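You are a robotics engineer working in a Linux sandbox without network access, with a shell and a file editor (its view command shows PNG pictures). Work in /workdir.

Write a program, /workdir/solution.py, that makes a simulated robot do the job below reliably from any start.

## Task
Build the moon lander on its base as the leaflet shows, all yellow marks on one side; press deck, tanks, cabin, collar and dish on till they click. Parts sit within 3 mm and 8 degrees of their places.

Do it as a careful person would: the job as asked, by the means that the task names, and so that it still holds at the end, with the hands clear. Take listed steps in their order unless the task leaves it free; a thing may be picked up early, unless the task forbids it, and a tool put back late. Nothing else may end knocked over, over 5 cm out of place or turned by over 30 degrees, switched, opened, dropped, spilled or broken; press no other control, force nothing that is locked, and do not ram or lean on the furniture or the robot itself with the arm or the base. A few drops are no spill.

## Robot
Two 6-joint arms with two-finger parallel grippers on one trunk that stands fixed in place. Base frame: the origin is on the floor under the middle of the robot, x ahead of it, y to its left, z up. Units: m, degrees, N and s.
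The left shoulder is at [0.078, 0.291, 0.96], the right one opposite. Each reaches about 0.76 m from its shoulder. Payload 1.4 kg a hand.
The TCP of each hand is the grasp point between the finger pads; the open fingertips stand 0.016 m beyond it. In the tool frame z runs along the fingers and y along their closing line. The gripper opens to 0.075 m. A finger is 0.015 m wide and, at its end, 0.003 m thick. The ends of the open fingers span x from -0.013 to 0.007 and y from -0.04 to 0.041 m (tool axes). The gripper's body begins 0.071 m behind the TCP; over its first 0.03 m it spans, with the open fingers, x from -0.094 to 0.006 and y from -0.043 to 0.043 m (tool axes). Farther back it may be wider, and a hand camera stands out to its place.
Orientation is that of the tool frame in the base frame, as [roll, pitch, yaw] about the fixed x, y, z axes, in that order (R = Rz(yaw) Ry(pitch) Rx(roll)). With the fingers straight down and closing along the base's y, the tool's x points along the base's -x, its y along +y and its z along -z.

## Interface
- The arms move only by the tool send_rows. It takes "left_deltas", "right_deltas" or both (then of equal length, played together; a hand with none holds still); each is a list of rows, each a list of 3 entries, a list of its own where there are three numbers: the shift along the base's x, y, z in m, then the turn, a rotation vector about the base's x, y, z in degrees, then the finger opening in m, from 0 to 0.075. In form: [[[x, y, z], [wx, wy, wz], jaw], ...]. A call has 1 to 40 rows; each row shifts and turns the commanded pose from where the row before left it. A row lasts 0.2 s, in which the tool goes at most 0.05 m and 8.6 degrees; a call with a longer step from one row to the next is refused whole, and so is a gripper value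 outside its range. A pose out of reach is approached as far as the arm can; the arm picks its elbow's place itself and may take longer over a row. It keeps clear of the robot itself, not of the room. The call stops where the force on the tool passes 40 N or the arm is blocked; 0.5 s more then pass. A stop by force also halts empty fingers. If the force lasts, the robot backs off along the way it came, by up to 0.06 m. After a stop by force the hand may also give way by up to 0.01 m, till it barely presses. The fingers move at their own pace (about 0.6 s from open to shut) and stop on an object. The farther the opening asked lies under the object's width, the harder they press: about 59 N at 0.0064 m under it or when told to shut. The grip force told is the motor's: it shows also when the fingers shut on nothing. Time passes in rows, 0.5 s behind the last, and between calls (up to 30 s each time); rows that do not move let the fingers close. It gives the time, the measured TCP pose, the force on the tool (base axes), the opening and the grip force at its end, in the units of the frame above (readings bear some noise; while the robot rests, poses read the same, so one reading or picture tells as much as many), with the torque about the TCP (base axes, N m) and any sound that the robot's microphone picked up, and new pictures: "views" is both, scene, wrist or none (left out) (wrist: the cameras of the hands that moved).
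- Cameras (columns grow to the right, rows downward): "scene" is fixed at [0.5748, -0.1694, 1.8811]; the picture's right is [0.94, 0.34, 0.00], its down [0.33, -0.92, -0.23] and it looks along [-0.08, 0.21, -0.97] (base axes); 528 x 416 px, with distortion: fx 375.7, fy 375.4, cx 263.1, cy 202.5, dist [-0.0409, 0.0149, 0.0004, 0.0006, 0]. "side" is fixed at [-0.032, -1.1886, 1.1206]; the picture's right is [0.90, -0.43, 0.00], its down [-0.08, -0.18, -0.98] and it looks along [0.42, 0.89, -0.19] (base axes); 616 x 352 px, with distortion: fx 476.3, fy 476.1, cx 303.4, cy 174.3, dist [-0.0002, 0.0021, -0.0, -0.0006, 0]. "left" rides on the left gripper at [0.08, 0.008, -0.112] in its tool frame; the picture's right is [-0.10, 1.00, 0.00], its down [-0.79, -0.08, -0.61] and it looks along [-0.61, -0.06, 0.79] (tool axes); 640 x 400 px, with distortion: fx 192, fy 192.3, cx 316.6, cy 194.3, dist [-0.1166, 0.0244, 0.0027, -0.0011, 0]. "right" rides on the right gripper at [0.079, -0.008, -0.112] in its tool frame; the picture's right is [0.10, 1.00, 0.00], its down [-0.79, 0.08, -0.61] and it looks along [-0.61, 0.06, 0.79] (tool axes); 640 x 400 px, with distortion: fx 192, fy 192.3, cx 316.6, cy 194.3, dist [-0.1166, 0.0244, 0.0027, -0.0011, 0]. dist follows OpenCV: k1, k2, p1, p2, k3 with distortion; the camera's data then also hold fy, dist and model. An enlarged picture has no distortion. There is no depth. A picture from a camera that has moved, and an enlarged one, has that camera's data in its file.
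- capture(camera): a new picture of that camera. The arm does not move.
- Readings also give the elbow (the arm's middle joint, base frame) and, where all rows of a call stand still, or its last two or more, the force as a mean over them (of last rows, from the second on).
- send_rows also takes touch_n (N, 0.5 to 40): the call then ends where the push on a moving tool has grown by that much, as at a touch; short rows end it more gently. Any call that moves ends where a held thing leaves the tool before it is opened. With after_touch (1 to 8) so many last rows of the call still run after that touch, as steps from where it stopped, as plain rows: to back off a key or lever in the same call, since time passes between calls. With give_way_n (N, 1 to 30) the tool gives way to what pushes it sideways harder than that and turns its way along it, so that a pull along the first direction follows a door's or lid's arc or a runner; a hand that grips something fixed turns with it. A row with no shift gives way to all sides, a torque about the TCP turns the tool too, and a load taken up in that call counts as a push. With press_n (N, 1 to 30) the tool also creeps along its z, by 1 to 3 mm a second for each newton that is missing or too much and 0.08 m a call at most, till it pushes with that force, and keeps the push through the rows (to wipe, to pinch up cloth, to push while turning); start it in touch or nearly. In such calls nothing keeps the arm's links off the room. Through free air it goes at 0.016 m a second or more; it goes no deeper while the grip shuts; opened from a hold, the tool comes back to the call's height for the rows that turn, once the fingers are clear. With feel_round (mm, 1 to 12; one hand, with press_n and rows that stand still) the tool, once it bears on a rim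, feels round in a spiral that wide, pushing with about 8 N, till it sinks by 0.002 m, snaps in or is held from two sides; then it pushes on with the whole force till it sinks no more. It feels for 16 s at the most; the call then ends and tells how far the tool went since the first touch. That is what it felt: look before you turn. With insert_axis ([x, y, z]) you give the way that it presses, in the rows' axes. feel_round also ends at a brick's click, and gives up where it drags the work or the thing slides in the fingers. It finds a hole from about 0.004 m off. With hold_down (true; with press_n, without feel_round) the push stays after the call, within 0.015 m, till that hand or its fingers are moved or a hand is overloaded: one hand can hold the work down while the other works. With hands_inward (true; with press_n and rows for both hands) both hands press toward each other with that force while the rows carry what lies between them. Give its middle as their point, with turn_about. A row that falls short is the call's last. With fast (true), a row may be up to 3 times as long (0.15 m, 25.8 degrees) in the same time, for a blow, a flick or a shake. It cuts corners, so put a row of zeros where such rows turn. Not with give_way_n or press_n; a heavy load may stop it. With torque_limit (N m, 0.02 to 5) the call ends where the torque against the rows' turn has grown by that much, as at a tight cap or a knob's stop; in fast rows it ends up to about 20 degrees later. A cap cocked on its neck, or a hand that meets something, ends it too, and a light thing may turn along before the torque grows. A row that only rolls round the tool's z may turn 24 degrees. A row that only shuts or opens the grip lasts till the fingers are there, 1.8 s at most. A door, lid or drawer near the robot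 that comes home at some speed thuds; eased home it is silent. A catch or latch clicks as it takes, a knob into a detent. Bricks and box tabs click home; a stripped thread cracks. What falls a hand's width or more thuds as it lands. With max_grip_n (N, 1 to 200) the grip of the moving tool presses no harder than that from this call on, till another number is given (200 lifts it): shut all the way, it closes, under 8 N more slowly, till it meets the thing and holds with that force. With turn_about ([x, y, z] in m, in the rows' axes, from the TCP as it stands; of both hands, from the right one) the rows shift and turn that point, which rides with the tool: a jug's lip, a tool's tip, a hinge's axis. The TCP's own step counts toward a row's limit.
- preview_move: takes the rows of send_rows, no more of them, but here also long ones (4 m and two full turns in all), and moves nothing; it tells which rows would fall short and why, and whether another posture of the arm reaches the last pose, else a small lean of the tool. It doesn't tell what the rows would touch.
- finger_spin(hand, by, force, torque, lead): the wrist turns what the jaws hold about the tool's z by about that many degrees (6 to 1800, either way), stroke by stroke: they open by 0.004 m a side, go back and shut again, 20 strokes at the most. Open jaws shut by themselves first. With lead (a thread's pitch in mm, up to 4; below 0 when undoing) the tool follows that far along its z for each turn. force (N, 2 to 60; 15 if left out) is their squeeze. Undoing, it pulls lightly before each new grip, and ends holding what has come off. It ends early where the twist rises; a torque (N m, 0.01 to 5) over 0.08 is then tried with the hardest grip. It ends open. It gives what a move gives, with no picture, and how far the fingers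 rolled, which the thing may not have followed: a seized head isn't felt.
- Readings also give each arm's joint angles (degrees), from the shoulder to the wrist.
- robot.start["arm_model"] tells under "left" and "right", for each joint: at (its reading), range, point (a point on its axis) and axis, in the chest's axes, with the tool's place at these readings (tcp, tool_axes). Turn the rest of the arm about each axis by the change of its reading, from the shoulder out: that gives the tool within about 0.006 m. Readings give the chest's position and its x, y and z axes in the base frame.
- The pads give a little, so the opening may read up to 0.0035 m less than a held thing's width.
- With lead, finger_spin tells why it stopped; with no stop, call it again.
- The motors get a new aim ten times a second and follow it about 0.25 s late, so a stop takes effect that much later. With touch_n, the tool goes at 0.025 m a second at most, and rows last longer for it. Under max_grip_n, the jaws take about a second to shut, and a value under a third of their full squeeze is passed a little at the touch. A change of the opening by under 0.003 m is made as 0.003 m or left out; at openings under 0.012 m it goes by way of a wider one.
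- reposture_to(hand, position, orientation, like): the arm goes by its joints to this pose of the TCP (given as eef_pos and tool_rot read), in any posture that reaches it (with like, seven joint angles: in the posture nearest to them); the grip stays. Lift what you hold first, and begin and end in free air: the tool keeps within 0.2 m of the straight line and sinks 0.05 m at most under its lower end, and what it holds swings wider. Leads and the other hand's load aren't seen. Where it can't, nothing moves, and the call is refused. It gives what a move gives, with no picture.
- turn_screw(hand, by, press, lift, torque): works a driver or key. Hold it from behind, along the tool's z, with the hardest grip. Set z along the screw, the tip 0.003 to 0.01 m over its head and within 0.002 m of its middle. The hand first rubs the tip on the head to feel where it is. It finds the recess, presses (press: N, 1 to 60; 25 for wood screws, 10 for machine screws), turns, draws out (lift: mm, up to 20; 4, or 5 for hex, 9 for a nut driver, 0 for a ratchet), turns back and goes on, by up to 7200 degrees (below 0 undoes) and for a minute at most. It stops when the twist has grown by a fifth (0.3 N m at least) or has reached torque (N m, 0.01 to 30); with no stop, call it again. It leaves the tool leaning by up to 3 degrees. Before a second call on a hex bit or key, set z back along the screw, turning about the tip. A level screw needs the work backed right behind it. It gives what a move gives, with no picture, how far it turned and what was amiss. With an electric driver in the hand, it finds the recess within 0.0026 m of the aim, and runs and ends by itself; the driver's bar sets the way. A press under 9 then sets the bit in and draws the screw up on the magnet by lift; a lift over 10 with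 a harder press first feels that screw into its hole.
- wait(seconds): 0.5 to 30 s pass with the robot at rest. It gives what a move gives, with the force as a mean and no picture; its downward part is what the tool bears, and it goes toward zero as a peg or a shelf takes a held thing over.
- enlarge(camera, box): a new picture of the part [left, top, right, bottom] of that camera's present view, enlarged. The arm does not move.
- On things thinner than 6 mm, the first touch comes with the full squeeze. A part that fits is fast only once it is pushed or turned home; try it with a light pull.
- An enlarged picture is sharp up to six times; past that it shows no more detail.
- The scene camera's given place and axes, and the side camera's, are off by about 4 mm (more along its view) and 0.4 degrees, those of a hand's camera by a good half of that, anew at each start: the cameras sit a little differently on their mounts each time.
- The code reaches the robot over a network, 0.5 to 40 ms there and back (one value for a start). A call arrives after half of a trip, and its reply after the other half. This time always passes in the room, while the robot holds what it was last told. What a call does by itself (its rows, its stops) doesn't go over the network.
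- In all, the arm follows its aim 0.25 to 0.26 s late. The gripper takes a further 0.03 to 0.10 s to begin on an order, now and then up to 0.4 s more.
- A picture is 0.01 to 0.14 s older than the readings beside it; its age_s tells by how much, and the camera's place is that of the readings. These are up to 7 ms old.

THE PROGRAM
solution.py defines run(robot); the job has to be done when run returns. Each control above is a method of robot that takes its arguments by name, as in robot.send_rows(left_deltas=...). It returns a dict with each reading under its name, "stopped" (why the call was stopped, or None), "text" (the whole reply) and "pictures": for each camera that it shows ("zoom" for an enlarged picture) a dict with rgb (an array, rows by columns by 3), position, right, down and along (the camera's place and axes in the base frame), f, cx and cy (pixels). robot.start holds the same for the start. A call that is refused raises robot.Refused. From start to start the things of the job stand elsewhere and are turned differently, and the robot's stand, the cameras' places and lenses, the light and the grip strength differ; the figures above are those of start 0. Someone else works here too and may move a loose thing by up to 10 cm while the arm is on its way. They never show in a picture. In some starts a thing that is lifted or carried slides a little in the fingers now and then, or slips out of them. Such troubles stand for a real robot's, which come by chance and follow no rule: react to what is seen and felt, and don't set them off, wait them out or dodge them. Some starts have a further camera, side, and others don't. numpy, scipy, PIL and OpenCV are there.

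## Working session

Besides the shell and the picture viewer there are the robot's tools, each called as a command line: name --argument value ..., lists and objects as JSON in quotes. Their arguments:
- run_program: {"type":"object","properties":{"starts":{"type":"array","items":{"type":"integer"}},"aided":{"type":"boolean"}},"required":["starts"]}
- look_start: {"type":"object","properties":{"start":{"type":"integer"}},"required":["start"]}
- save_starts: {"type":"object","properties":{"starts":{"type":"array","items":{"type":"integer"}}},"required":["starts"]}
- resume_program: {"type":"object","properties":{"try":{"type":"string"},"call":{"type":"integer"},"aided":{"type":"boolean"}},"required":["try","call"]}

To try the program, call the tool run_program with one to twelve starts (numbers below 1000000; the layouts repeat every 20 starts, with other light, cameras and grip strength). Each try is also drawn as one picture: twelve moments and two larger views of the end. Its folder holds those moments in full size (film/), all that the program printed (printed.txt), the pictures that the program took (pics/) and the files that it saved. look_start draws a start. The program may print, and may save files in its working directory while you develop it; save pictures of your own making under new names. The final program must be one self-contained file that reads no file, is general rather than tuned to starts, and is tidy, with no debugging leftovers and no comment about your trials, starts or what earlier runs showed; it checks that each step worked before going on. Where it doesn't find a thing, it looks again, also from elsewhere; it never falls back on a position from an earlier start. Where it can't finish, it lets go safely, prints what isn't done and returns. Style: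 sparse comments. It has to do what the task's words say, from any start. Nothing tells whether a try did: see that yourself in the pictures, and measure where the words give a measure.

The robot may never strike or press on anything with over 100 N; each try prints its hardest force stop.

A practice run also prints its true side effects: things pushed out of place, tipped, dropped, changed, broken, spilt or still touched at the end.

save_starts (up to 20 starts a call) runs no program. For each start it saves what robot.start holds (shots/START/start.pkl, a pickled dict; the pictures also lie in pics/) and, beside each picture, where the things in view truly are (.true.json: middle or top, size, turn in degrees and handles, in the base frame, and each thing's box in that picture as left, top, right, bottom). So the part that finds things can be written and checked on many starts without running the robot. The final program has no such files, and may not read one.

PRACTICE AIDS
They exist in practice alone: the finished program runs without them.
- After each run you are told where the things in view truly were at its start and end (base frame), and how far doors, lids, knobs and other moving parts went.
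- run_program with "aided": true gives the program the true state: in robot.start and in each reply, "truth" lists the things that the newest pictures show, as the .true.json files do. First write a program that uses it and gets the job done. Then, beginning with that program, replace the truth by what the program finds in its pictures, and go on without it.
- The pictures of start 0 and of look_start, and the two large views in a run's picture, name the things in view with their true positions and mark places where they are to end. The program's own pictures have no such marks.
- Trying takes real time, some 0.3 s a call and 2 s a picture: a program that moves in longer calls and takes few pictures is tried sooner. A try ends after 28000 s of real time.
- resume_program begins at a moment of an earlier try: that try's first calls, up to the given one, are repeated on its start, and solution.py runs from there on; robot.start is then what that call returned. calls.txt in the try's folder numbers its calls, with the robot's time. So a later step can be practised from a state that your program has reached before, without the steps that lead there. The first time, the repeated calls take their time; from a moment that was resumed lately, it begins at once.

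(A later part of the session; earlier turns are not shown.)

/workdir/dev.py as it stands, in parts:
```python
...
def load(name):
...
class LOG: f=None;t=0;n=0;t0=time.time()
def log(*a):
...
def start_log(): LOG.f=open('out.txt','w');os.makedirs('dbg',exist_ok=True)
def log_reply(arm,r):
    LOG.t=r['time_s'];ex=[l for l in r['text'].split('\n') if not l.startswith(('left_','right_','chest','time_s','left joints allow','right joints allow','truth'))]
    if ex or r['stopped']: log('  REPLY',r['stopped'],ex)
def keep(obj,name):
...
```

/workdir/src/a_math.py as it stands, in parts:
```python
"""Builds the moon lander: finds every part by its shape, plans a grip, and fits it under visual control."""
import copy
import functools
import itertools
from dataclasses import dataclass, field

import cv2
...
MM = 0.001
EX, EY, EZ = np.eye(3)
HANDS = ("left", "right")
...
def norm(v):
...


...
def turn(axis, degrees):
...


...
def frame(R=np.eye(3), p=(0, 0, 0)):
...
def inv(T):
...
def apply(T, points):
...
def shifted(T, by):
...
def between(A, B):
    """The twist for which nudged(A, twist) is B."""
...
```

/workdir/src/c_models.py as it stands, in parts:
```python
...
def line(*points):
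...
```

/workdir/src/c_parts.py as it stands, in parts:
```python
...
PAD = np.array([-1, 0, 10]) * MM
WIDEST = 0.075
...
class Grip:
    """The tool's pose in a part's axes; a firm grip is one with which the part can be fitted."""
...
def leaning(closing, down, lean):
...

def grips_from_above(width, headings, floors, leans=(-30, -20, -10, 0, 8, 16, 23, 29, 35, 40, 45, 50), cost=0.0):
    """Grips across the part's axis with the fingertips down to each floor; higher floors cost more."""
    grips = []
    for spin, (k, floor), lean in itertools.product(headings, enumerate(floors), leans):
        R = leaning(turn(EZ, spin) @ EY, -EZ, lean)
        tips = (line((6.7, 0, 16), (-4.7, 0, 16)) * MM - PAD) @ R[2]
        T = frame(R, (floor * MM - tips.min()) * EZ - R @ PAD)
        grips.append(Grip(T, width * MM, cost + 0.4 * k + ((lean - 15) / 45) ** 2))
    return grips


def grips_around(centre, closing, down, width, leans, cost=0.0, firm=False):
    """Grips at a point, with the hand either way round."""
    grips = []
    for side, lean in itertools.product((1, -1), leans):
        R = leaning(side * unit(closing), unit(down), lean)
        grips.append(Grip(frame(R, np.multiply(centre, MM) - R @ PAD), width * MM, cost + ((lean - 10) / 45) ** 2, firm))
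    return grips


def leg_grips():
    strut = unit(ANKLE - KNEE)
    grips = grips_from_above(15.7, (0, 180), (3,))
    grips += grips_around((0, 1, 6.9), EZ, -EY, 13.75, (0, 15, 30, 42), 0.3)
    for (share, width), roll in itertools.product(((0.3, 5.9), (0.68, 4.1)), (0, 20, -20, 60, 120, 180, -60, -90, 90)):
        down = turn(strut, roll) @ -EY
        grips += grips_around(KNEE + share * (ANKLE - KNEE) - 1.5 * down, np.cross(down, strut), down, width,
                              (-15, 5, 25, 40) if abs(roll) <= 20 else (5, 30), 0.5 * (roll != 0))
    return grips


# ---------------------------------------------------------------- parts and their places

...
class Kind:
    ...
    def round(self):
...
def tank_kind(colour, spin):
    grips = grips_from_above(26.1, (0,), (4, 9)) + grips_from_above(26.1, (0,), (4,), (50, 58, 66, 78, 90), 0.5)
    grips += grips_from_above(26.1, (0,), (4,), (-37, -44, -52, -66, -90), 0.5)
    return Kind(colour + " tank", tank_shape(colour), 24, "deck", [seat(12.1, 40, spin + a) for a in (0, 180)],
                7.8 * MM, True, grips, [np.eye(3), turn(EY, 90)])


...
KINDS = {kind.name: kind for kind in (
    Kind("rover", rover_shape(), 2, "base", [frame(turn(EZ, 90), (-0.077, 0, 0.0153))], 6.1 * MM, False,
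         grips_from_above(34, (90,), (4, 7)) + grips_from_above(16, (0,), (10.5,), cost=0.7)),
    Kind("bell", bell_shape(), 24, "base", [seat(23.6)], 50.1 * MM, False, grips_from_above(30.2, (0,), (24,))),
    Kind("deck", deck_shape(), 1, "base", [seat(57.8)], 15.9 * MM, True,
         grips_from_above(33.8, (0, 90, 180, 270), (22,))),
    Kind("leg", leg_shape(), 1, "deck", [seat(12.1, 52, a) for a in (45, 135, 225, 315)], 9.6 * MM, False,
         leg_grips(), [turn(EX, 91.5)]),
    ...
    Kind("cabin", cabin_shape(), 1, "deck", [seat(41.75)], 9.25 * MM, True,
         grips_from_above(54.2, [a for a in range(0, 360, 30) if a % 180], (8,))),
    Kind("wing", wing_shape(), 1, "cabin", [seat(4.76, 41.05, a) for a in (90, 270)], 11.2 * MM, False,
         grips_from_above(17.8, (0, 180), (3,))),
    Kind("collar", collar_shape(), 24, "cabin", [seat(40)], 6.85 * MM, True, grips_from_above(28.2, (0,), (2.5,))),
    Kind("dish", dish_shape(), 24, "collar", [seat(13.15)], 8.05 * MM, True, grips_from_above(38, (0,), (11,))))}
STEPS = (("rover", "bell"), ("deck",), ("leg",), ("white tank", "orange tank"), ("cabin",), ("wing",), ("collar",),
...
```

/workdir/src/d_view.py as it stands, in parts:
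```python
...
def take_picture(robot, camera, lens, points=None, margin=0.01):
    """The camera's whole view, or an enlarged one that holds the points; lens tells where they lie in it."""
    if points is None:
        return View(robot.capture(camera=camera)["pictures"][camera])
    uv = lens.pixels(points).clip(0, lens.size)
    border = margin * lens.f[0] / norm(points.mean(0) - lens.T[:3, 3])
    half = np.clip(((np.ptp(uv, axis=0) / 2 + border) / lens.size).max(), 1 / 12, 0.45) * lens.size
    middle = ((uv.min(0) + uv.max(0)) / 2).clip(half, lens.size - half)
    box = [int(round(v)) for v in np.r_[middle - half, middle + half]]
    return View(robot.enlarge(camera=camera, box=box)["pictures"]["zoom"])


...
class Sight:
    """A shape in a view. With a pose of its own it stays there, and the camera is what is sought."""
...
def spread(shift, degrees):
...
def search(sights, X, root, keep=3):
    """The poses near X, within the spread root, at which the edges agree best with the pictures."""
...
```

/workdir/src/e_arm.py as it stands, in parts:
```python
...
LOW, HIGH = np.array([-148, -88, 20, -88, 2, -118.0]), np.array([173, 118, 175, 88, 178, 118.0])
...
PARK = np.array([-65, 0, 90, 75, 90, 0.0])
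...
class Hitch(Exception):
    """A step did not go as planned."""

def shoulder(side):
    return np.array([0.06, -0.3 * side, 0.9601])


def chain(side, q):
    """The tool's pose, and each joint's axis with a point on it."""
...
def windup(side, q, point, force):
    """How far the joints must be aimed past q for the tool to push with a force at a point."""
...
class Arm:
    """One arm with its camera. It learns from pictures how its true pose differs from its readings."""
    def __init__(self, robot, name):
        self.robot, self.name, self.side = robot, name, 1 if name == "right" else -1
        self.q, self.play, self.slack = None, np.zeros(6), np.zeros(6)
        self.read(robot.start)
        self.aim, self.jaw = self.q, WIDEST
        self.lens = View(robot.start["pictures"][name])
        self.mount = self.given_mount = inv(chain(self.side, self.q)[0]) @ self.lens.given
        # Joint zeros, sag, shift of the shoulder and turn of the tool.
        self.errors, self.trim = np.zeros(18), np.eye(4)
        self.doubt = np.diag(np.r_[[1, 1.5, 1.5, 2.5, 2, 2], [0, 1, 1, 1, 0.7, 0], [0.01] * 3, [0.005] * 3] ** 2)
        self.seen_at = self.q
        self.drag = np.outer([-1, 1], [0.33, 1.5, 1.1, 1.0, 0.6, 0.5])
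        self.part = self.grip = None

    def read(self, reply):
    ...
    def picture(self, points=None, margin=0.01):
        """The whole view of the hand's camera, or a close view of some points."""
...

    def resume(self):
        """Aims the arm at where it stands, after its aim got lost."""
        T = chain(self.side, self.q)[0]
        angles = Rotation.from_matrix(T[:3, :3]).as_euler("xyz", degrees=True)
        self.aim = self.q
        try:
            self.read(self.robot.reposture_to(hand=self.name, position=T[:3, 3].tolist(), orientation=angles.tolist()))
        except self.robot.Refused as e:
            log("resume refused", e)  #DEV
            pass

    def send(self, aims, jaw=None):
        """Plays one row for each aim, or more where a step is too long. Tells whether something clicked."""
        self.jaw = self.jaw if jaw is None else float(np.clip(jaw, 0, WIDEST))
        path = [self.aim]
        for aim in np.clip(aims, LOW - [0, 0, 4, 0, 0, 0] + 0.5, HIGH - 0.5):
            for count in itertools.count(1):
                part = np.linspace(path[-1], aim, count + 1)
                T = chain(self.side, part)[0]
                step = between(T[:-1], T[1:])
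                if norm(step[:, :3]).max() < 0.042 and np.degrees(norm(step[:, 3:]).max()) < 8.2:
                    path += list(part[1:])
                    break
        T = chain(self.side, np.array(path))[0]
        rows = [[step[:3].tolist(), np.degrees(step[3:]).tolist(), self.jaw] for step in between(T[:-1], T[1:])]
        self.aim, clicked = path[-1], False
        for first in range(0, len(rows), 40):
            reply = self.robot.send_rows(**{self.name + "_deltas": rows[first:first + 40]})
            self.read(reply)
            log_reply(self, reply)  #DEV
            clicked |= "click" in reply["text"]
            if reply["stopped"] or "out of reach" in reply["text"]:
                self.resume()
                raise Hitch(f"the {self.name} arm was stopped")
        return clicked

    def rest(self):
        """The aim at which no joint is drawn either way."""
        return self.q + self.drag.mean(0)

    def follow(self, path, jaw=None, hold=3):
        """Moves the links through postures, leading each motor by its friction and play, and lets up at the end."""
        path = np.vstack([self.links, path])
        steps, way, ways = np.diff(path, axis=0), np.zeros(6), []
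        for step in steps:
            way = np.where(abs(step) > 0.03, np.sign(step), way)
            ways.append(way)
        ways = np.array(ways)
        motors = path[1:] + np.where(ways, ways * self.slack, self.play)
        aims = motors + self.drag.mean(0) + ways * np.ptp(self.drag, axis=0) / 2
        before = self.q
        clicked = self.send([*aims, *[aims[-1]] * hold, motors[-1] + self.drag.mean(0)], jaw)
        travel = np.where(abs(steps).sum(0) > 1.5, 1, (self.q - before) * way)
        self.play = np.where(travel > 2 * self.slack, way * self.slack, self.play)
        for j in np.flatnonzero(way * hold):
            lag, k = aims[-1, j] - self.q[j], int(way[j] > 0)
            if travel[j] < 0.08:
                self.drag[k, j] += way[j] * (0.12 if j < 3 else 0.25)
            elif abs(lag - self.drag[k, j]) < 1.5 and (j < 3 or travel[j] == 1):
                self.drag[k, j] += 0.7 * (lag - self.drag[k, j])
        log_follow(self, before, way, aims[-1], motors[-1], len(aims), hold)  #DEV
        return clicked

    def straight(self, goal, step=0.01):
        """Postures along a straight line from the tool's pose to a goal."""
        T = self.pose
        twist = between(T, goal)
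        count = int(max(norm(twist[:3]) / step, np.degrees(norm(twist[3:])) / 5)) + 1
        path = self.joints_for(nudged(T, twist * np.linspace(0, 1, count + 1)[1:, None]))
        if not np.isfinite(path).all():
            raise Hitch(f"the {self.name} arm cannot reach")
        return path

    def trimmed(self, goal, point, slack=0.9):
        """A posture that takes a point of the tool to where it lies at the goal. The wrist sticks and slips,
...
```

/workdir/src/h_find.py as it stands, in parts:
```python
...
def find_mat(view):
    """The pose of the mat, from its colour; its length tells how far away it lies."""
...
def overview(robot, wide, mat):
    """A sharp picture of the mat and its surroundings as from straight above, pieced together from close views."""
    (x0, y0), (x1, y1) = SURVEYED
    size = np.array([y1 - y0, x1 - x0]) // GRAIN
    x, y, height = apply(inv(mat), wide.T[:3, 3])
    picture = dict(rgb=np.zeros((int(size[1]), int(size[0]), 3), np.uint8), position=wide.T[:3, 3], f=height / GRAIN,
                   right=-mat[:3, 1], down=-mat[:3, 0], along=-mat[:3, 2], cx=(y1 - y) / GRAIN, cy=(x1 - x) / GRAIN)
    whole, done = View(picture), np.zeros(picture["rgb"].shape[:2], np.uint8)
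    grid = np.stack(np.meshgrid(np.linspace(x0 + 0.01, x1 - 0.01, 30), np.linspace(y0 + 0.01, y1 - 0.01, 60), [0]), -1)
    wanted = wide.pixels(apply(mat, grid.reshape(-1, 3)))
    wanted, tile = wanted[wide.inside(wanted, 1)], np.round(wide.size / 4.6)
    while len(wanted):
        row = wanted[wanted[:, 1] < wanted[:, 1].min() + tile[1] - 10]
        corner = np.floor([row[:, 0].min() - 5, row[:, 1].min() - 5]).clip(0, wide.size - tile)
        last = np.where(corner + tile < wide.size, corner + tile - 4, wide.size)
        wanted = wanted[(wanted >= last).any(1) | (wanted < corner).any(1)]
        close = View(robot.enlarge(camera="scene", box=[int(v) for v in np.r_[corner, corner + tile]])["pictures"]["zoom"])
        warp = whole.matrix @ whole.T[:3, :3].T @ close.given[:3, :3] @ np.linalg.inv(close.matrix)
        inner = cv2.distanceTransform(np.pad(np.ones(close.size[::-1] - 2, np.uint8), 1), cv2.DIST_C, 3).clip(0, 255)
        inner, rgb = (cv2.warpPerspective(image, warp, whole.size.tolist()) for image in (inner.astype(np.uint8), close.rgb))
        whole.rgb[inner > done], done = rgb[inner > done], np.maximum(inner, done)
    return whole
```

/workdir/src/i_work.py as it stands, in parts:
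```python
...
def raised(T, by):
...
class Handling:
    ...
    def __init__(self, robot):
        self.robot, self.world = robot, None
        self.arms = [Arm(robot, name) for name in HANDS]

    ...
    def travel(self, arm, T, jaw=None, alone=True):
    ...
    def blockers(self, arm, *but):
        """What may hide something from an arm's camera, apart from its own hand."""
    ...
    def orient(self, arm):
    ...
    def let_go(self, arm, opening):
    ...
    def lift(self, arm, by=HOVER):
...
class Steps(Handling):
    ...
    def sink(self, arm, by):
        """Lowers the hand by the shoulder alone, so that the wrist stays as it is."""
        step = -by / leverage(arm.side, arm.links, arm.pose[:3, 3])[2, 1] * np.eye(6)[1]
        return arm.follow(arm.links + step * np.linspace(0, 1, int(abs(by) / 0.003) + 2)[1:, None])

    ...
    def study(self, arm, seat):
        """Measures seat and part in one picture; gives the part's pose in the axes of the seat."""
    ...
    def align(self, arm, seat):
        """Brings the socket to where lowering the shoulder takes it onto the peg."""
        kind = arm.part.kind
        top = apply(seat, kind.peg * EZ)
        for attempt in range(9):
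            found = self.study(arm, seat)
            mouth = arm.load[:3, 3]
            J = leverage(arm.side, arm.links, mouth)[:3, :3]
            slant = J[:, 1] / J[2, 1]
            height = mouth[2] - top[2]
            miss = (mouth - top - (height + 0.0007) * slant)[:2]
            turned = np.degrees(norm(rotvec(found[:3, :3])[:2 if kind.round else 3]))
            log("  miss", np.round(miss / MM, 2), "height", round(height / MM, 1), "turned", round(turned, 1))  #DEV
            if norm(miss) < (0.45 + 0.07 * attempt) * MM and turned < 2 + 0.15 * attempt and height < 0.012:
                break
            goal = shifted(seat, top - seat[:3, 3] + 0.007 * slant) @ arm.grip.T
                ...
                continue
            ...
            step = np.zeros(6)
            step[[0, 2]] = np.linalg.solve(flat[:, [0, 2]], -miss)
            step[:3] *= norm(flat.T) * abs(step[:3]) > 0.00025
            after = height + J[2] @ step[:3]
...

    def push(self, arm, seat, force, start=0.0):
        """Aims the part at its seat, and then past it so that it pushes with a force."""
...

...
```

```bash
cd /workdir; python - <<'EOF'
p='/workdir/src/c_parts.py';s=open(p).read()
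a=s.index("def grips_from_above");b=s.index("def grips_around")
s=s[:a]+'''LEANS = (-30, -20, -10, 0, 8, 16, 23, 29, 35, 40, 45, 50)
STEEP = (-135, -120, -105, -90, -75, -62, -52, -44, -37, 58, 68, 79, 90, 105, 120, 135)


def grips_from_above(width, headings, floors, leans=LEANS, cost=0.0, back=0.0):
    """Grips across the part's axis with the fingertips down to each floor; higher floors cost more."""
    grips = []
    for spin, (k, floor), lean in itertools.product(headings, enumerate(floors), leans):
        R = leaning(turn(EZ, spin) @ EY, -EZ, lean)
        tips = (line((6.7, 0, 16), (-4.7, 0, 16)) * MM - PAD) @ R[2]
        T = frame(R, turn(EZ, spin) @ [-back * MM, 0, floor * MM - tips.min()] - R @ PAD)
        grips.append(Grip(T, width * MM, cost + 0.4 * k + min(((lean - 15) / 45) ** 2, 2), abs(lean) < 60))
    return grips


'''+s[b:]
s=s.replace('''    grips = grips_from_above(15.7, (0, 180), (3,))
''','''    grips = grips_from_above(15.7, (0, 180), (3,))
    grips += grips_from_above(20.2, (45, 135, 225, 315), (3,), LEANS[6:], 1.5)
    grips += grips_from_above(15.7, (90, 270), (7,), LEANS[8:], 2.0, 3.4)
''')
s=s.replace('''    grips = grips_from_above(26.1, (0,), (4, 9)) + grips_from_above(26.1, (0,), (4,), (50, 58, 66, 78, 90), 0.5)
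    grips += grips_from_above(26.1, (0,), (4,), (-37, -44, -52, -66, -90), 0.5)
''','''    grips = grips_from_above(26.1, (0,), (4, 9, 13)) + grips_from_above(26.1, (0,), (5,), STEEP)
    grips += grips_around((0, 0, 14), EZ, EX, 28, (0,), 1.5)
''')
s=s.replace("seat(12.1, 40, spin + a)","seat(11.9, 40, spin + a)").replace("7.8 * MM, True, grips","8 * MM, True, grips")
s=s.replace("(-0.077, 0, 0.0153))], 6.1 * MM","(-0.077, 0, 0.016))], 5.4 * MM").replace("[seat(23.6)], 50.1 * MM","[seat(24)], 49.7 * MM").replace("[seat(57.8)], 15.9 * MM","[seat(58.3)], 15.4 * MM")
s=s.replace("grips_from_above(33.8, (0, 90, 180, 270), (22,))),","grips_from_above(33.8, (0, 90, 180, 270), (22,))\n         + grips_from_above(43.6, (45, 135, 225, 315), (22,), LEANS[5:], 2.0)),")
s=s.replace("if a % 180], (8,))),","if a % 180], (8, 14), LEANS[2:])),")
s=s.replace('''         grips_from_above(17.8, (0, 180), (3,))),''','''         wing_grips()),''')
s=s.replace("grips_from_above(28.2, (0,), (2.5,))),","grips_from_above(28.2, (0,), (2.5,), LEANS + STEEP)),").replace("grips_from_above(38, (0,), (11,))))}","grips_from_above(38, (0,), (11,), LEANS + STEEP)))}")
s=s.replace('''# ---------------------------------------------------------------- parts and their places''','''def wing_grips():
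    grips = grips_from_above(17.8, (0, 180), (3,))
    grips += grips_from_above(21.8, (45, 135, 225, 315), (5,), LEANS[6:], 1.5, 2.5)
    grips += grips_from_above(15.8, (90, 270), (6,), LEANS[7:], 1.0, 3.5)
    for side in (-1, 1):
        grips += grips_around((36, -13 * side, 1), EZ, (-0.4, side, 0), 2, (-15, 10), 1.5, True)
    return grips


# ---------------------------------------------------------------- parts and their places''')
open(p,'w').write(s)

p='/workdir/src/d_view.py';s=open(p).read()
s=s.replace('robot.capture(camera=camera)','robot("capture", camera=camera)').replace('robot.enlarge(camera=camera, box=box)','robot("enlarge", camera=camera, box=box)')
open(p,'w').write(s)
p='/workdir/src/h_find.py';s=open(p).read()
s=s.replace('robot.enlarge(camera="scene",','robot("enlarge", camera="scene",')
open(p,'w').write(s)

p='/workdir/src/e_arm.py';s=open(p).read()
s=s.replace('''def shoulder(side):''','''class Controls:
    """Calls the robot's controls and counts the clicks that it hears."""

    def __init__(self, robot):
        self.robot, self.start, self.clicks = robot, robot.start, 0

    def __call__(self, control, **arguments):
        try:
            reply = getattr(self.robot, control)(**arguments)
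        except self.robot.Refused as refusal:
            raise Hitch(f"{control} was refused: {refusal}") from None
        self.clicks += bool(re.search(r"heard:.*(snap|click)", reply["text"]))
        log_reply(control, reply)  #DEV
        return reply


def shoulder(side):''')
a=s.index("    def resume(");b=s.index("    def rest(")
s=s[:a]+'''    def resume(self):
        """Aims the arm at where it stands, after its aim got lost."""
        T = chain(self.side, self.q)[0]
        angles = Rotation.from_matrix(T[:3, :3]).as_euler("xyz", degrees=True)
        self.aim = self.q
        with contextlib.suppress(Hitch):
            self.read(self.robot("reposture_to", hand=self.name, position=T[:3, 3].tolist(), orientation=angles.tolist()))

    def send(self, aims, jaw=None):
        """Plays one row for each aim, or more where a step is too long."""
        self.jaw = self.jaw if jaw is None else float(np.clip(jaw, 0, WIDEST))
        path = [self.aim]
        for aim in np.clip(aims, LOW - [0, 0, 4, 0, 0, 0] + 0.5, HIGH - 0.5):
            for count in itertools.count(1):
                part = np.linspace(path[-1], aim, count + 1)
                T = chain(self.side, part)[0]
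                step = between(T[:-1], T[1:])
                if norm(step[:, :3]).max() < 0.042 and np.degrees(norm(step[:, 3:]).max()) < 8.2:
                    path += list(part[1:])
                    break
        T = chain(self.side, np.array(path))[0]
        rows = [[step[:3].tolist(), np.degrees(step[3:]).tolist(), self.jaw] for step in between(T[:-1], T[1:])]
        for first in range(0, len(rows), 40):
            reply = self.robot("send_rows", **{self.name + "_deltas": rows[first:first + 40]})
            self.aim = path[min(first + 40, len(rows))]
            self.read(reply)
            if reply["stopped"] or "out of reach" in reply["text"]:
                self.resume()
                raise Stop(f"the {self.name} arm was stopped")

'''+s[b:]
s=s.replace('''class Controls:''','''class Stop(Hitch):
    """An arm did not get to the end of its rows."""


class Controls:''')
s=s.replace("        clicked = self.send([*aims","        self.send([*aims").replace("        return clicked\n\n    def straight","\n    def straight")
s=s.replace("self.drag[k, j] += way[j] * (0.12 if j < 3 else 0.25)","self.drag[k, j] += way[j] * (0.08 if j == 0 else 0.2)")
s=s.replace("self.drag[k, j] += 0.7 * (lag - self.drag[k, j])","self.drag[k, j] += (0.6 if j == 0 else 0.35) * (lag - self.drag[k, j])")
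s=s.replace("[0.33, 1.5, 1.1, 1.0, 0.6, 0.5]","[0.42, 1.4, 1.0, 0.9, 0.6, 0.5]")
open(p,'w').write(s)
p='/workdir/src/a_math.py';s=open(p).read()
s=s.replace("import copy\n","import contextlib\nimport copy\n").replace("import itertools\n","import itertools\nimport re\n");open(p,'w').write(s)

p='/workdir/src/i_work.py';s=open(p).read()
s=s.replace('''        self.robot, self.world = robot, None
        self.arms = [Arm(robot, name) for name in HANDS]''','''        self.robot, self.world = Controls(robot), None
        self.arms = [Arm(self.robot, name) for name in HANDS]''')
s=s.replace("        return arm.follow(arm.links + step","        arm.follow(arm.links + step")
s=s.replace("for attempt in range(9):\n            found = self.study","for attempt in range(14):\n            found = self.study").replace("(0.45 + 0.07 * attempt) * MM","(0.8 + 0.06 * attempt) * MM").replace("abs(step[:3]) > 0.00025","abs(step[:3]) > 0.0004")
a=s.index("    def push(")
s=s[:a]+'''    def engage(self, arm, seat):
        """Lowers the socket onto its peg, and tries again where it comes down beside it."""
        kind = arm.part.kind
        for _ in range(5):
            by = self.align(arm, seat) + min(kind.peg, 0.008)
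            for _ in range(3):
                self.sink(arm, by)
                found = self.study(arm, seat)
                aside, above = norm(found[:2, 3]), found[2, 3] - kind.peg
                log("  NOTE sunk aside", round(aside / MM, 1), "above", round(above / MM, 1))  #DEV
                if above < -0.0015 and aside < (0.006 if kind.name == "bell" else 0.002):
                    return found
                if aside > 0.0015 + max(above - 0.001, 0) * 0.5:
                    break
                by = 0.005
            self.sink(arm, min(above, 0) - 0.012)
        raise Hitch(f"the {kind.name} does not find its peg")

    def push(self, arm, seat, forces):
        """Aims the part at its seat, and then past it with each force in turn, till it clicks."""
        mouth, clicks = apply(inv(arm.pose), arm.load[:3, 3]), self.robot.clicks
        q = arm.trimmed(shifted(arm.load, seat[:3, 3] - arm.load[:3, 3]) @ arm.grip.T, mouth, 180)
        lead = q + arm.drag.mean(0) + np.ptp(arm.drag, axis=0) / 2 * np.eye(6)[1]
        past = windup(arm.side, q, seat[:3, 3], -EZ)
        aims, reached = list(np.linspace(arm.aim, lead, 4)[1:]), 0
        for force in forces:
            aims += [lead + f * past for f in [*np.arange(reached, force, 2.5), force, force]]
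            try:
                arm.send(aims)
            except Stop:
                return
            log("  pushed", force, "F", arm.force)  #DEV
            aims, reached = [], force
            if self.robot.clicks > clicks:
                break
        arm.send([lead + f * past for f in np.linspace(reached, 1, int(reached / 6) + 2)[1:]])

    def fit(self, part, move):
        arm, kind, seat = move.arm, part.kind, move.T
        self.travel(arm, raised(seat, kind.peg + 0.025) @ arm.grip.T)
        self.orient(arm)
        clicks = self.robot.clicks
        if self.engage(arm, seat)[2, 3] > 0.014:
            arm.follow(arm.straight(raised(seat, 0.004) @ arm.grip.T, 0.004))
            self.study(arm, seat)
        for attempt in range(3):
            self.push(arm, seat, (13, 19, 25, 31) if kind.clicks else (4 + 4 * attempt,))
            height = self.study(arm, seat)[2, 3]
            if self.robot.clicks > clicks if kind.clicks else height < 0.0013:
                break
        else:
            raise Hitch(f"the {kind.name} does not go home")
        self.let_go(arm, move.opening)
        part.T, part.seat = seat, move.seat
        self.lift(arm)
        view = arm.picture(part.corners, 0.012)
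        found = fit([Sight(view, part.shape, self.blockers(arm, part))], seat, spread(1.5, 2))
'''
open(p,'w').write(s)
p='/workdir/dev.py';s=open(p).read()
s=s.replace("log('  REPLY',r['stopped'],ex)","log('  REPLY',arm,r['stopped'],ex)").replace("    if ex or r['stopped']:","    if arm in('capture','enlarge'): ex=[l for l in ex if 'heard' in l]\n    if ex or r.get('stopped'):").replace("LOG.t=r['time_s'];","LOG.t=r.get('time_s',LOG.t);").replace("r['stopped'],ex","r.get('stopped'),ex")
open(p,'w').write(s)
EOF
(python p2.py "(2,3,4,5,7)" > o1.txt & python p2.py "(9,13,16,18,0)" > o2.txt; wait); cat o1.txt o2.txt
cat > solution.py <<'EOF'
import sys; sys.path.insert(0,'/workdir')
from dev import *
def run(robot):
    start_log();B=Steps(robot)
    for a in B.arms: a.resume();a.follow([PARK],0.05,hold=0)
    wide=take_picture(B.robot,'scene',None);mat=find_mat(wide);whole=overview(B.robot,wide,mat)
    wide.blurs={};pickle.dump(dict(wide=wide,mat=mat,whole=whole),open('survey.pkl','wb'))
EOF
```

```text
2 [0.6  0.06] FIT le:2|- 0|2 2|1 1|3 wi:3|3 2|2  PICK 
3 [ 0.6  -0.01] FIT wh:2|2 0|0 wi:3|2 2|3  PICK le@0.57,-0.39,t90:inf
4 [0.59 0.1 ] FIT le:2|- 0|2 1|1 1|3 wi:3|3 2|2  PICK 
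5 [ 0.6  -0.05] FIT le:2|1 1|2 2|0 -|2 wi:2|2 3|3  PICK le@0.62,-0.44,t99:inf
7 [ 0.61 -0.01] FIT wh:2|2 0|0 wi:2|2 2|3  PICK 
9 [ 0.55 -0.06] FIT   PICK 
13 [ 0.56 -0.05] FIT   PICK 
16 [0.6 0. ] FIT wh:2|2 0|0 wi:3|2 2|3  PICK le@0.68,-0.42,t85:3 ca@0.74,0.37,t12:inf
18 [ 0.6  -0.05] FIT le:3|1 1|2 2|0 -|2 wi:2|2 3|3  PICK 
0 [0.55 0.11] FIT wi:1|3 2|3  PICK le@0.60,-0.08,t92:3 or@0.70,0.47,t90:inf
```

```bash
cd /workdir; ls; wc -l src/*.py dev.py; cat solution.py
```

```text
__pycache__
al.sh
am.py
an5.py
an6.py
ba.py
ba0.pkl
ba1.pkl
c1.py
c2.py
c3.py
cams0.pkl
dev.py
e1.py
e2.py
e3.py
e4.py
e5.py
e6.py
fcal.py
fcal2.py
k0.py
k1.py
k2.py
lg.sh
lib0.py
lib1.py
m1.py
mats.pkl
models_dev.py
mv.py
o1.txt
o2.txt
p1.py
p2.py
pics
runs
sf.py
shots
solution.py
src
start0
t1.py
tr.py
v
vw.py
   87 src/a_math.py
  119 src/b_shape.py
  144 src/c_models.py
  177 src/c_parts.py
  272 src/d_view.py
  266 src/e_arm.py
  101 src/f_world.py
  197 src/g_plan.py
   50 src/h_find.py
  318 src/i_work.py
   77 dev.py
 1808 total
import sys; sys.path.insert(0,'/workdir')
from dev import *
def run(robot):
    start_log();B=Steps(robot)
    for a in B.arms: a.resume();a.follow([PARK],0.05,hold=0)
    wide=take_picture(B.robot,'scene',None);mat=find_mat(wide);whole=overview(B.robot,wide,mat)
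    wide.blurs={};pickle.dump(dict(wide=wide,mat=mat,whole=whole),open('survey.pkl','wb'))
```

```bash
cd /workdir; cat src/a_math.py src/b_shape.py src/c_models.py
```

```text
"""Builds the moon lander: finds every part by its shape, plans a grip, and fits it under visual control."""
import contextlib
import copy
import functools
import itertools
import re
from dataclasses import dataclass, field

import cv2
import numpy as np
from scipy.spatial.transform import Rotation

MM = 0.001
EX, EY, EZ = np.eye(3)
HANDS = ("left", "right")


# ---------------------------------------------------------------- frames

def unit(v):
    v = np.asarray(v, float)
    return v / np.maximum(np.linalg.norm(v, axis=-1, keepdims=True), 1e-12)


def norm(v):
    return np.linalg.norm(v, axis=-1)


def rot(vector):
    """Rotation matrices of rotation vectors in radians."""
    v = np.asarray(vector, float)
    return Rotation.from_rotvec(v.reshape(-1, 3)).as_matrix().reshape(v.shape + (3,))


def turn(axis, degrees):
    return rot(np.radians(np.asarray(degrees, float))[..., None] * axis)


def rotvec(R):
    return Rotation.from_matrix(R.reshape(-1, 3, 3)).as_rotvec().reshape(R.shape[:-1])


def frame(R=np.eye(3), p=(0, 0, 0)):
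    R, p = np.asarray(R, float), np.asarray(p, float)
    T = np.zeros(np.broadcast_shapes(R.shape[:-2], p.shape[:-1]) + (4, 4))
    T[..., :3, :3], T[..., :3, 3], T[..., 3, 3] = R, p, 1
    return T


def inv(T):
    R = np.swapaxes(T[..., :3, :3], -1, -2)
    return frame(R, -(R @ T[..., :3, 3:])[..., 0])


def apply(T, points):
    return points @ np.swapaxes(T[..., :3, :3], -1, -2) + (T[..., None, :3, 3] if T.ndim > 2 else T[:3, 3])


def shifted(T, by):
    return frame(T[..., :3, :3], T[..., :3, 3] + by)


def nudged(T, twist):
    """T shifted by twist[:3] and turned about its own origin by twist[3:], both in the outer axes."""
    return frame(rot(twist[..., 3:]) @ T[..., :3, :3], T[..., :3, 3] + twist[..., :3])


def between(A, B):
    """The twist for which nudged(A, twist) is B."""
    return np.concatenate([B[..., :3, 3] - A[..., :3, 3],
                           rotvec(B[..., :3, :3] @ np.swapaxes(A[..., :3, :3], -1, -2))], -1)


def angle(a, b):
    return np.degrees(np.arccos(np.clip(np.sum(unit(a) * unit(b), -1), -1, 1)))


def swing(a, b):
    """The smallest rotation that takes direction a to direction b."""
    axis = np.cross(a, b)
    if norm(axis) < 1e-9:
        axis = np.cross(a, EX if abs(a[0]) < 0.9 else EY)
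    return turn(unit(axis), angle(a, b))


def heading(T):
    return np.degrees(np.arctan2(T[1, 0] - T[0, 1], T[0, 0] + T[1, 1]))


# ---------------------------------------------------------------- shapes

def ring(r, z, n=24, x=0, y=0, phase=0.0):
    a = (np.arange(n) + phase) * 2 * np.pi / n
    return np.stack([x + r * np.cos(a), y + r * np.sin(a), np.full(n, float(z))], 1)


def rect(a, b, z, x=0, y=0, cut=0):
    """Outline with half sides a and b, and corners cut off by cut."""
    quarter = [(a, b - cut), (a - cut, b)] if cut else [(a, b)]
    half = quarter + [(-u, v) for u, v in quarter[::-1]]
    return np.array([(x + u, y + v, z) for u, v in half + [(-u, -v) for u, v in half]], float)


def spun(outline, degrees):
    return outline @ turn(EZ, degrees).T


class Solid:
    """A convex body through a stack of outlines."""

    def __init__(self, rings):
        self.rings = rings
        after = np.roll(rings, -1, 1)
        self.sides = unit(np.cross(after[1:] - rings[:-1], rings[1:] - after[:-1]))
        self.caps = unit(np.cross(rings, after).sum(1)[[0, -1]]) * [[-1], [1]]
        self.normals = np.vstack([self.sides.reshape(-1, 3), self.caps])
        self.corners = rings.reshape(-1, 3)
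        self.offsets = (self.corners @ self.normals.T).max(0)
        self.centre = (self.corners.min(0) + self.corners.max(0)) / 2
        self.radius = norm(self.corners - self.centre).max()

    def distance(self, points):
        return (points @ self.normals.T - self.offsets).max(-1)

    def hides(self, eye, points, grow=0.0):
        """Which points lie behind or inside the body, as seen from the eye."""
        rays, to = points - eye, self.centre - eye
        length = norm(rays)
        along = np.clip(rays @ to / length, 0, length)
        hidden = np.zeros(len(points), bool)
        near = np.flatnonzero(to @ to - 2 * along * (rays @ to) / length + along ** 2 < (self.radius + abs(grow)) ** 2)
        if len(near):
            slope = rays[near] @ self.normals.T
            t = (self.offsets + grow - self.normals @ eye) / np.where(abs(slope) < 1e-12, 1e-12, slope)
            enter = np.where(slope <= -1e-12, t, 0).max(1)
            leave = np.where(slope > -1e-12, t, 1).min(1)
            hidden[near] = np.maximum(enter, 0) < np.minimum(leave, 1)
        return hidden


class Shape:
    """Convex bodies and painted lines, given in mm, with points along every edge that a camera may see."""
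    OUTLINE, CREASE, RIDGE = range(3)

    def __init__(self, step=1.0):
        self.step, self.solids, self.colours, self.lines, self.patches = step, [], [], [], []

    def loft(self, colour, *rings, creases=True):
        solid = Solid(np.array(rings) * MM)
        R, S = solid.rings, solid.sides
        faces = np.concatenate([np.broadcast_to(solid.caps[0], S[:1].shape), S,
                                np.broadcast_to(solid.caps[1], S[:1].shape)])
        for a, b, m, n in ((R, np.roll(R, -1, 1), faces[:-1], faces[1:]), (R[:-1], R[1:], np.roll(S, 1, 1), S)):
            a, b, m, n = (v.reshape(-1, 3) for v in (a, b, m, n))
            self.lines.append((a, b, m, n, (np.sum(m * n, 1) < 0.84) * creases))
        self.solids.append(solid)
        self.colours.append(colour)

    def lathe(self, colour, *profile, n=24, **where):
        self.loft(colour, *(ring(r, z, n, **where) for r, z in profile))

    def block(self, colour, a, b, z0, z1, x=0, y=0, cut=0, chamfer=0, spin=0):
        rings = [rect(a, b, z0, x, y, cut), rect(a, b, z1 - chamfer * 1.5, x, y, cut)]
        rings += [rect(a - chamfer, b - chamfer, z1, x, y, cut)] if chamfer else []
        self.loft(colour, *(spun(r, spin) for r in rings))

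    def rod(self, colour, r, a, b, n=12):
        R = swing(EZ, unit(np.subtract(b, a)))
        self.loft(colour, ring(r, 0, n) @ R.T + a, ring(r, 0, n) @ R.T + b)

    def mark(self, outline, facing=None, colour=None, kind=CREASE, closed=True):
        """A line on a surface; with a colour, the outline of a patch."""
        a, b = outline * MM, np.roll(outline, -1, 0) * MM
        if not closed:
            a, b = a[:-1], b[:-1]
        n = unit((a + b) * [1, 1, 0]) if facing is None else np.tile(unit(facing), (len(a), 1))
        self.lines.append((a, b, n, n, np.full(len(a), kind)))
        if colour:
            self.patches.append((colour, a, n[0]))

    def finish(self):
        a, b, m, n, kind = (np.concatenate(v) for v in zip(*self.lines))
        count = np.ceil(norm(b - a) / (self.step * MM)).astype(int).clip(1)
        k = np.repeat(np.arange(len(a)), count)
        part = (np.arange(len(k)) - (np.cumsum(count) - count)[k] + 0.5) / count[k]
        self.points = a[k] + (b - a)[k] * part[:, None]
        self.spans = (b - a)[k] / count[k, None]
        self.face_a, self.face_b, self.kind = m[k], n[k], kind[k]
        self.lot = (np.arange(len(k)) * 0.6180339887) % 1
        self.corners = np.vstack([s.corners for s in self.solids])
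        self.low, self.high = self.corners.min(0), self.corners.max(0)
        self.centre = (self.low + self.high) / 2
        self.radius = norm(self.corners - self.centre).max()
        self.dev = (a, b, k, part)  #DEV
        return self

    def hides(self, eye, points, grow):
        hidden = np.zeros(len(points), bool)
        rays, to = unit(points - eye), self.centre - eye
        near = np.flatnonzero(norm(to - np.maximum(rays @ to, 0)[:, None] * rays) < self.radius + abs(grow))
        if len(near):
            hidden[near] = np.any([s.hides(eye, points[near], grow) for s in self.solids], 0)
        return hidden

    def distance(self, points):
        return np.min([s.distance(points) for s in self.solids], 0)


# ---------------------------------------------------------------- the kit, in mm
# A part's origin is the mouth of its socket, z points up and its yellow mark faces -x.

def line(*points):
    return np.array(points, float)


def mat_shape():
    s = Shape(3.0)
    s.block("mat", 160, 400, -2, 0)
    s.block("wood", 160, 400, -9, -2)
    for y in range(-380, 381, 20):
        y += (-0.15, 0.16, -0.31, 0, 0.31)[y // 20 % 5]
        s.mark(line((-140, y, 0), (140, y, 0)), EZ, kind=Shape.RIDGE, closed=False)
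    for x in range(-140, 141, 20):
        s.mark(line((x, -380, 0), (x, 380, 0)), EZ, kind=Shape.RIDGE, closed=False)
    return s.finish()


def base_shape():
    s = Shape(1.5)
    s.block("dark", 97.4, 94.8, 0, 12.5, x=-6.4)
    s.block("moon", 89.5, 91.8, 12.5, 15.3, x=-0.7)
    s.lathe("dark", (13, 15.3), (13, 23.6))
    s.lathe("dark", (8.95, 23.6), (8.95, 55.9), (8, 57.8))
    s.block("dark", 4, 6, 57.8, 73.7, chamfer=1.1)
    s.block("dark", 3, 6, 15.3, 21.4, x=-77, chamfer=0.9)
    s.mark(rect(5.1, 35.2, 12.6, -97.1), EZ, "yellow")
    return s.finish()


def rack_shape():
    s = Shape(1.5)
    s.block("wood", 9.9, 89.9, 0, 53.8)
    for y in (-72, -24, 24, 72):
        s.block("wood", 2.8, 2.8, 53.8, 60, y=y, chamfer=0.7)
    return s.finish()


def bell_shape():
    s = Shape()
    s.lathe("dark", (25.1, 0), (24.7, 5.3))
    s.lathe("dark", (23.5, 5.3), (22, 11))
    s.lathe("dark", (20.8, 11), (15.1, 24))
    s.lathe("dark", (15.1, 24), (15.1, 33.7))
    s.mark(ring(9.45, 33.7), EZ)
    return s.finish()


def tank_shape(colour):
    s = Shape()
    s.lathe(colour, (10.9, 0), (12.75, 2.5), (13.08, 3.3), (13.08, 20.5), (12.57, 22), (10.74, 25), (7.77, 27), (3, 28))
    s.mark(ring(13.08, 10.8))
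    s.mark(ring(13.08, 13.9))
    s.mark(ring(4.3, 0), -EZ)
    return s.finish()


def collar_shape():
    s = Shape()
    s.lathe("copper", (14.1, 0), (14.1, 13.15))
    s.lathe("chrome", (3, 13.15), (3, 19.9), (2.04, 21.2), n=16)
    s.mark(ring(14.1, 3.86))
    s.mark(ring(14.1, 5.82))
    return s.finish()


def dish_shape():
    s = Shape()
    s.lathe("chrome", (10, 0), (10, 12))
    s.lathe("white", (10, 12), (18.5, 15.6), (19.1, 25.1))
    s.mark(ring(17.5, 25.1), EZ)
    return s.finish()


def rover_shape():
    s = Shape()
    s.block("white", 17, 8, 0, 17.7)
    for x, side in itertools.product((-11, 0, 11), (-1, 1)):
        s.rod("dark", 4.5, (x, side * 8, 4.66), (x, side * 11.05, 4.66), 16)
    s.mark(rect(14.1, 6.6, 18.35), EZ, "red")
    return s.finish()


KNEE, ANKLE = np.array([19.15, 0, 4.75]), np.array([38.05, 0, -50])


def leg_shape():
    s = Shape()
    s.block("chrome", 7.85, 7.85, 0, 13.75, cut=1.37)
    s.mark(rect(3.5, 3.5, 13.75), EZ)
    s.mark(rect(3.5, 3.5, 0), -EZ)
    middle = KNEE + 0.52 * (ANKLE - KNEE)
    s.rod("chrome", 2.2, (7, 0, 6.5), KNEE)
    s.rod("gold", 2.96, KNEE, middle)
    s.rod("chrome", 2.03, middle, ANKLE)
    s.lathe("gold", (7.95, -54), (10, -51.1), (10, -50.3), x=ANKLE[0])
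    return s.finish()


def wing_shape():
    s = Shape()
    s.block("chrome", 7.9, 8.9, 0, 13.75, cut=1.46)
    s.mark(rect(3.4, 3.4, 13.75), EZ)
    s.block("chrome", 5.1, 2.86, 0, 2.7, x=13)
    s.block("blue", 31, 21.95, 0, 2, x=49.1)
    for x in np.linspace(18.1, 80.1, 7)[1:-1]:
        s.mark(line((x, -21.95, 2), (x, 21.95, 2)), EZ, kind=Shape.RIDGE, closed=False)
    for y in (-11, 0, 11):
        s.mark(line((18.1, y, 2), (80.1, y, 2)), EZ, kind=Shape.RIDGE, closed=False)
    return s.finish()


def deck_shape():
    s = Shape()
    corner = 1 / np.cos(np.pi / 8)
    s.lathe("gold", (61.8 * corner, 0), (61.8 * corner, 10.2), n=8, phase=0.5)
    s.lathe("grey", (61.3 * corner, 10.2), (61.3 * corner, 12.1), n=8, phase=0.5)
    s.block("dark", 16.9, 16.9, 12.1, 41.75, cut=3)
    s.block("dark", 4, 7, 41.75, 51, chamfer=1.2)
    for k, colour in enumerate(("white", "orange") * 2):
        x, y, _ = turn(EZ, 90 * k) @ [40, 0, 0]
        s.lathe(colour, (4, 12.1), (4, 18.7), (2.77, 19.9), n=16, x=x, y=y)
        s.mark(ring(8.9, 12.2, 24, x, y), EZ, colour)
        s.block("chrome", 3.03, 3.03, 12.1, 21.7, x=52, chamfer=0.9, spin=45 + 90 * k)
    s.mark(rect(2.9, 15.9, 12.2, -58), EZ, "yellow")
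    return s.finish()


def cabin_shape():
    s = Shape()
    corner = 1 / np.cos(np.pi / 12)
    s.lathe("cream", (27.1 * corner, 0), (27.1 * corner, 23.9), (17.07 * corner, 40), n=12, phase=0.5)
    s.lathe("cream", (4.1, 40), (4.1, 45.3), (2.8, 46.85), n=16)
    s.block("dark", 6.9, 56, 0, 4.76)
    for y in (-41.05, 41.05):
        s.block("dark", 3, 3, 4.76, 16, y=y, chamfer=0.9)
    window = line((-24.9, -4, 27.7), (-24.9, 4, 27.7), (-20.2, 4, 35.3), (-20.2, -4, 35.3))
    for a in (-30, 0, 30):
        s.mark(spun(window, a), spun(line(-0.85, 0, 0.53), a), "dark")
    s.mark(line((-27.3, -6, 2.2), (-27.3, 6, 2.2), (-27.3, 6, 20.3), (-27.3, -6, 20.3)), -EX, "yellow")
    return s.finish()
```

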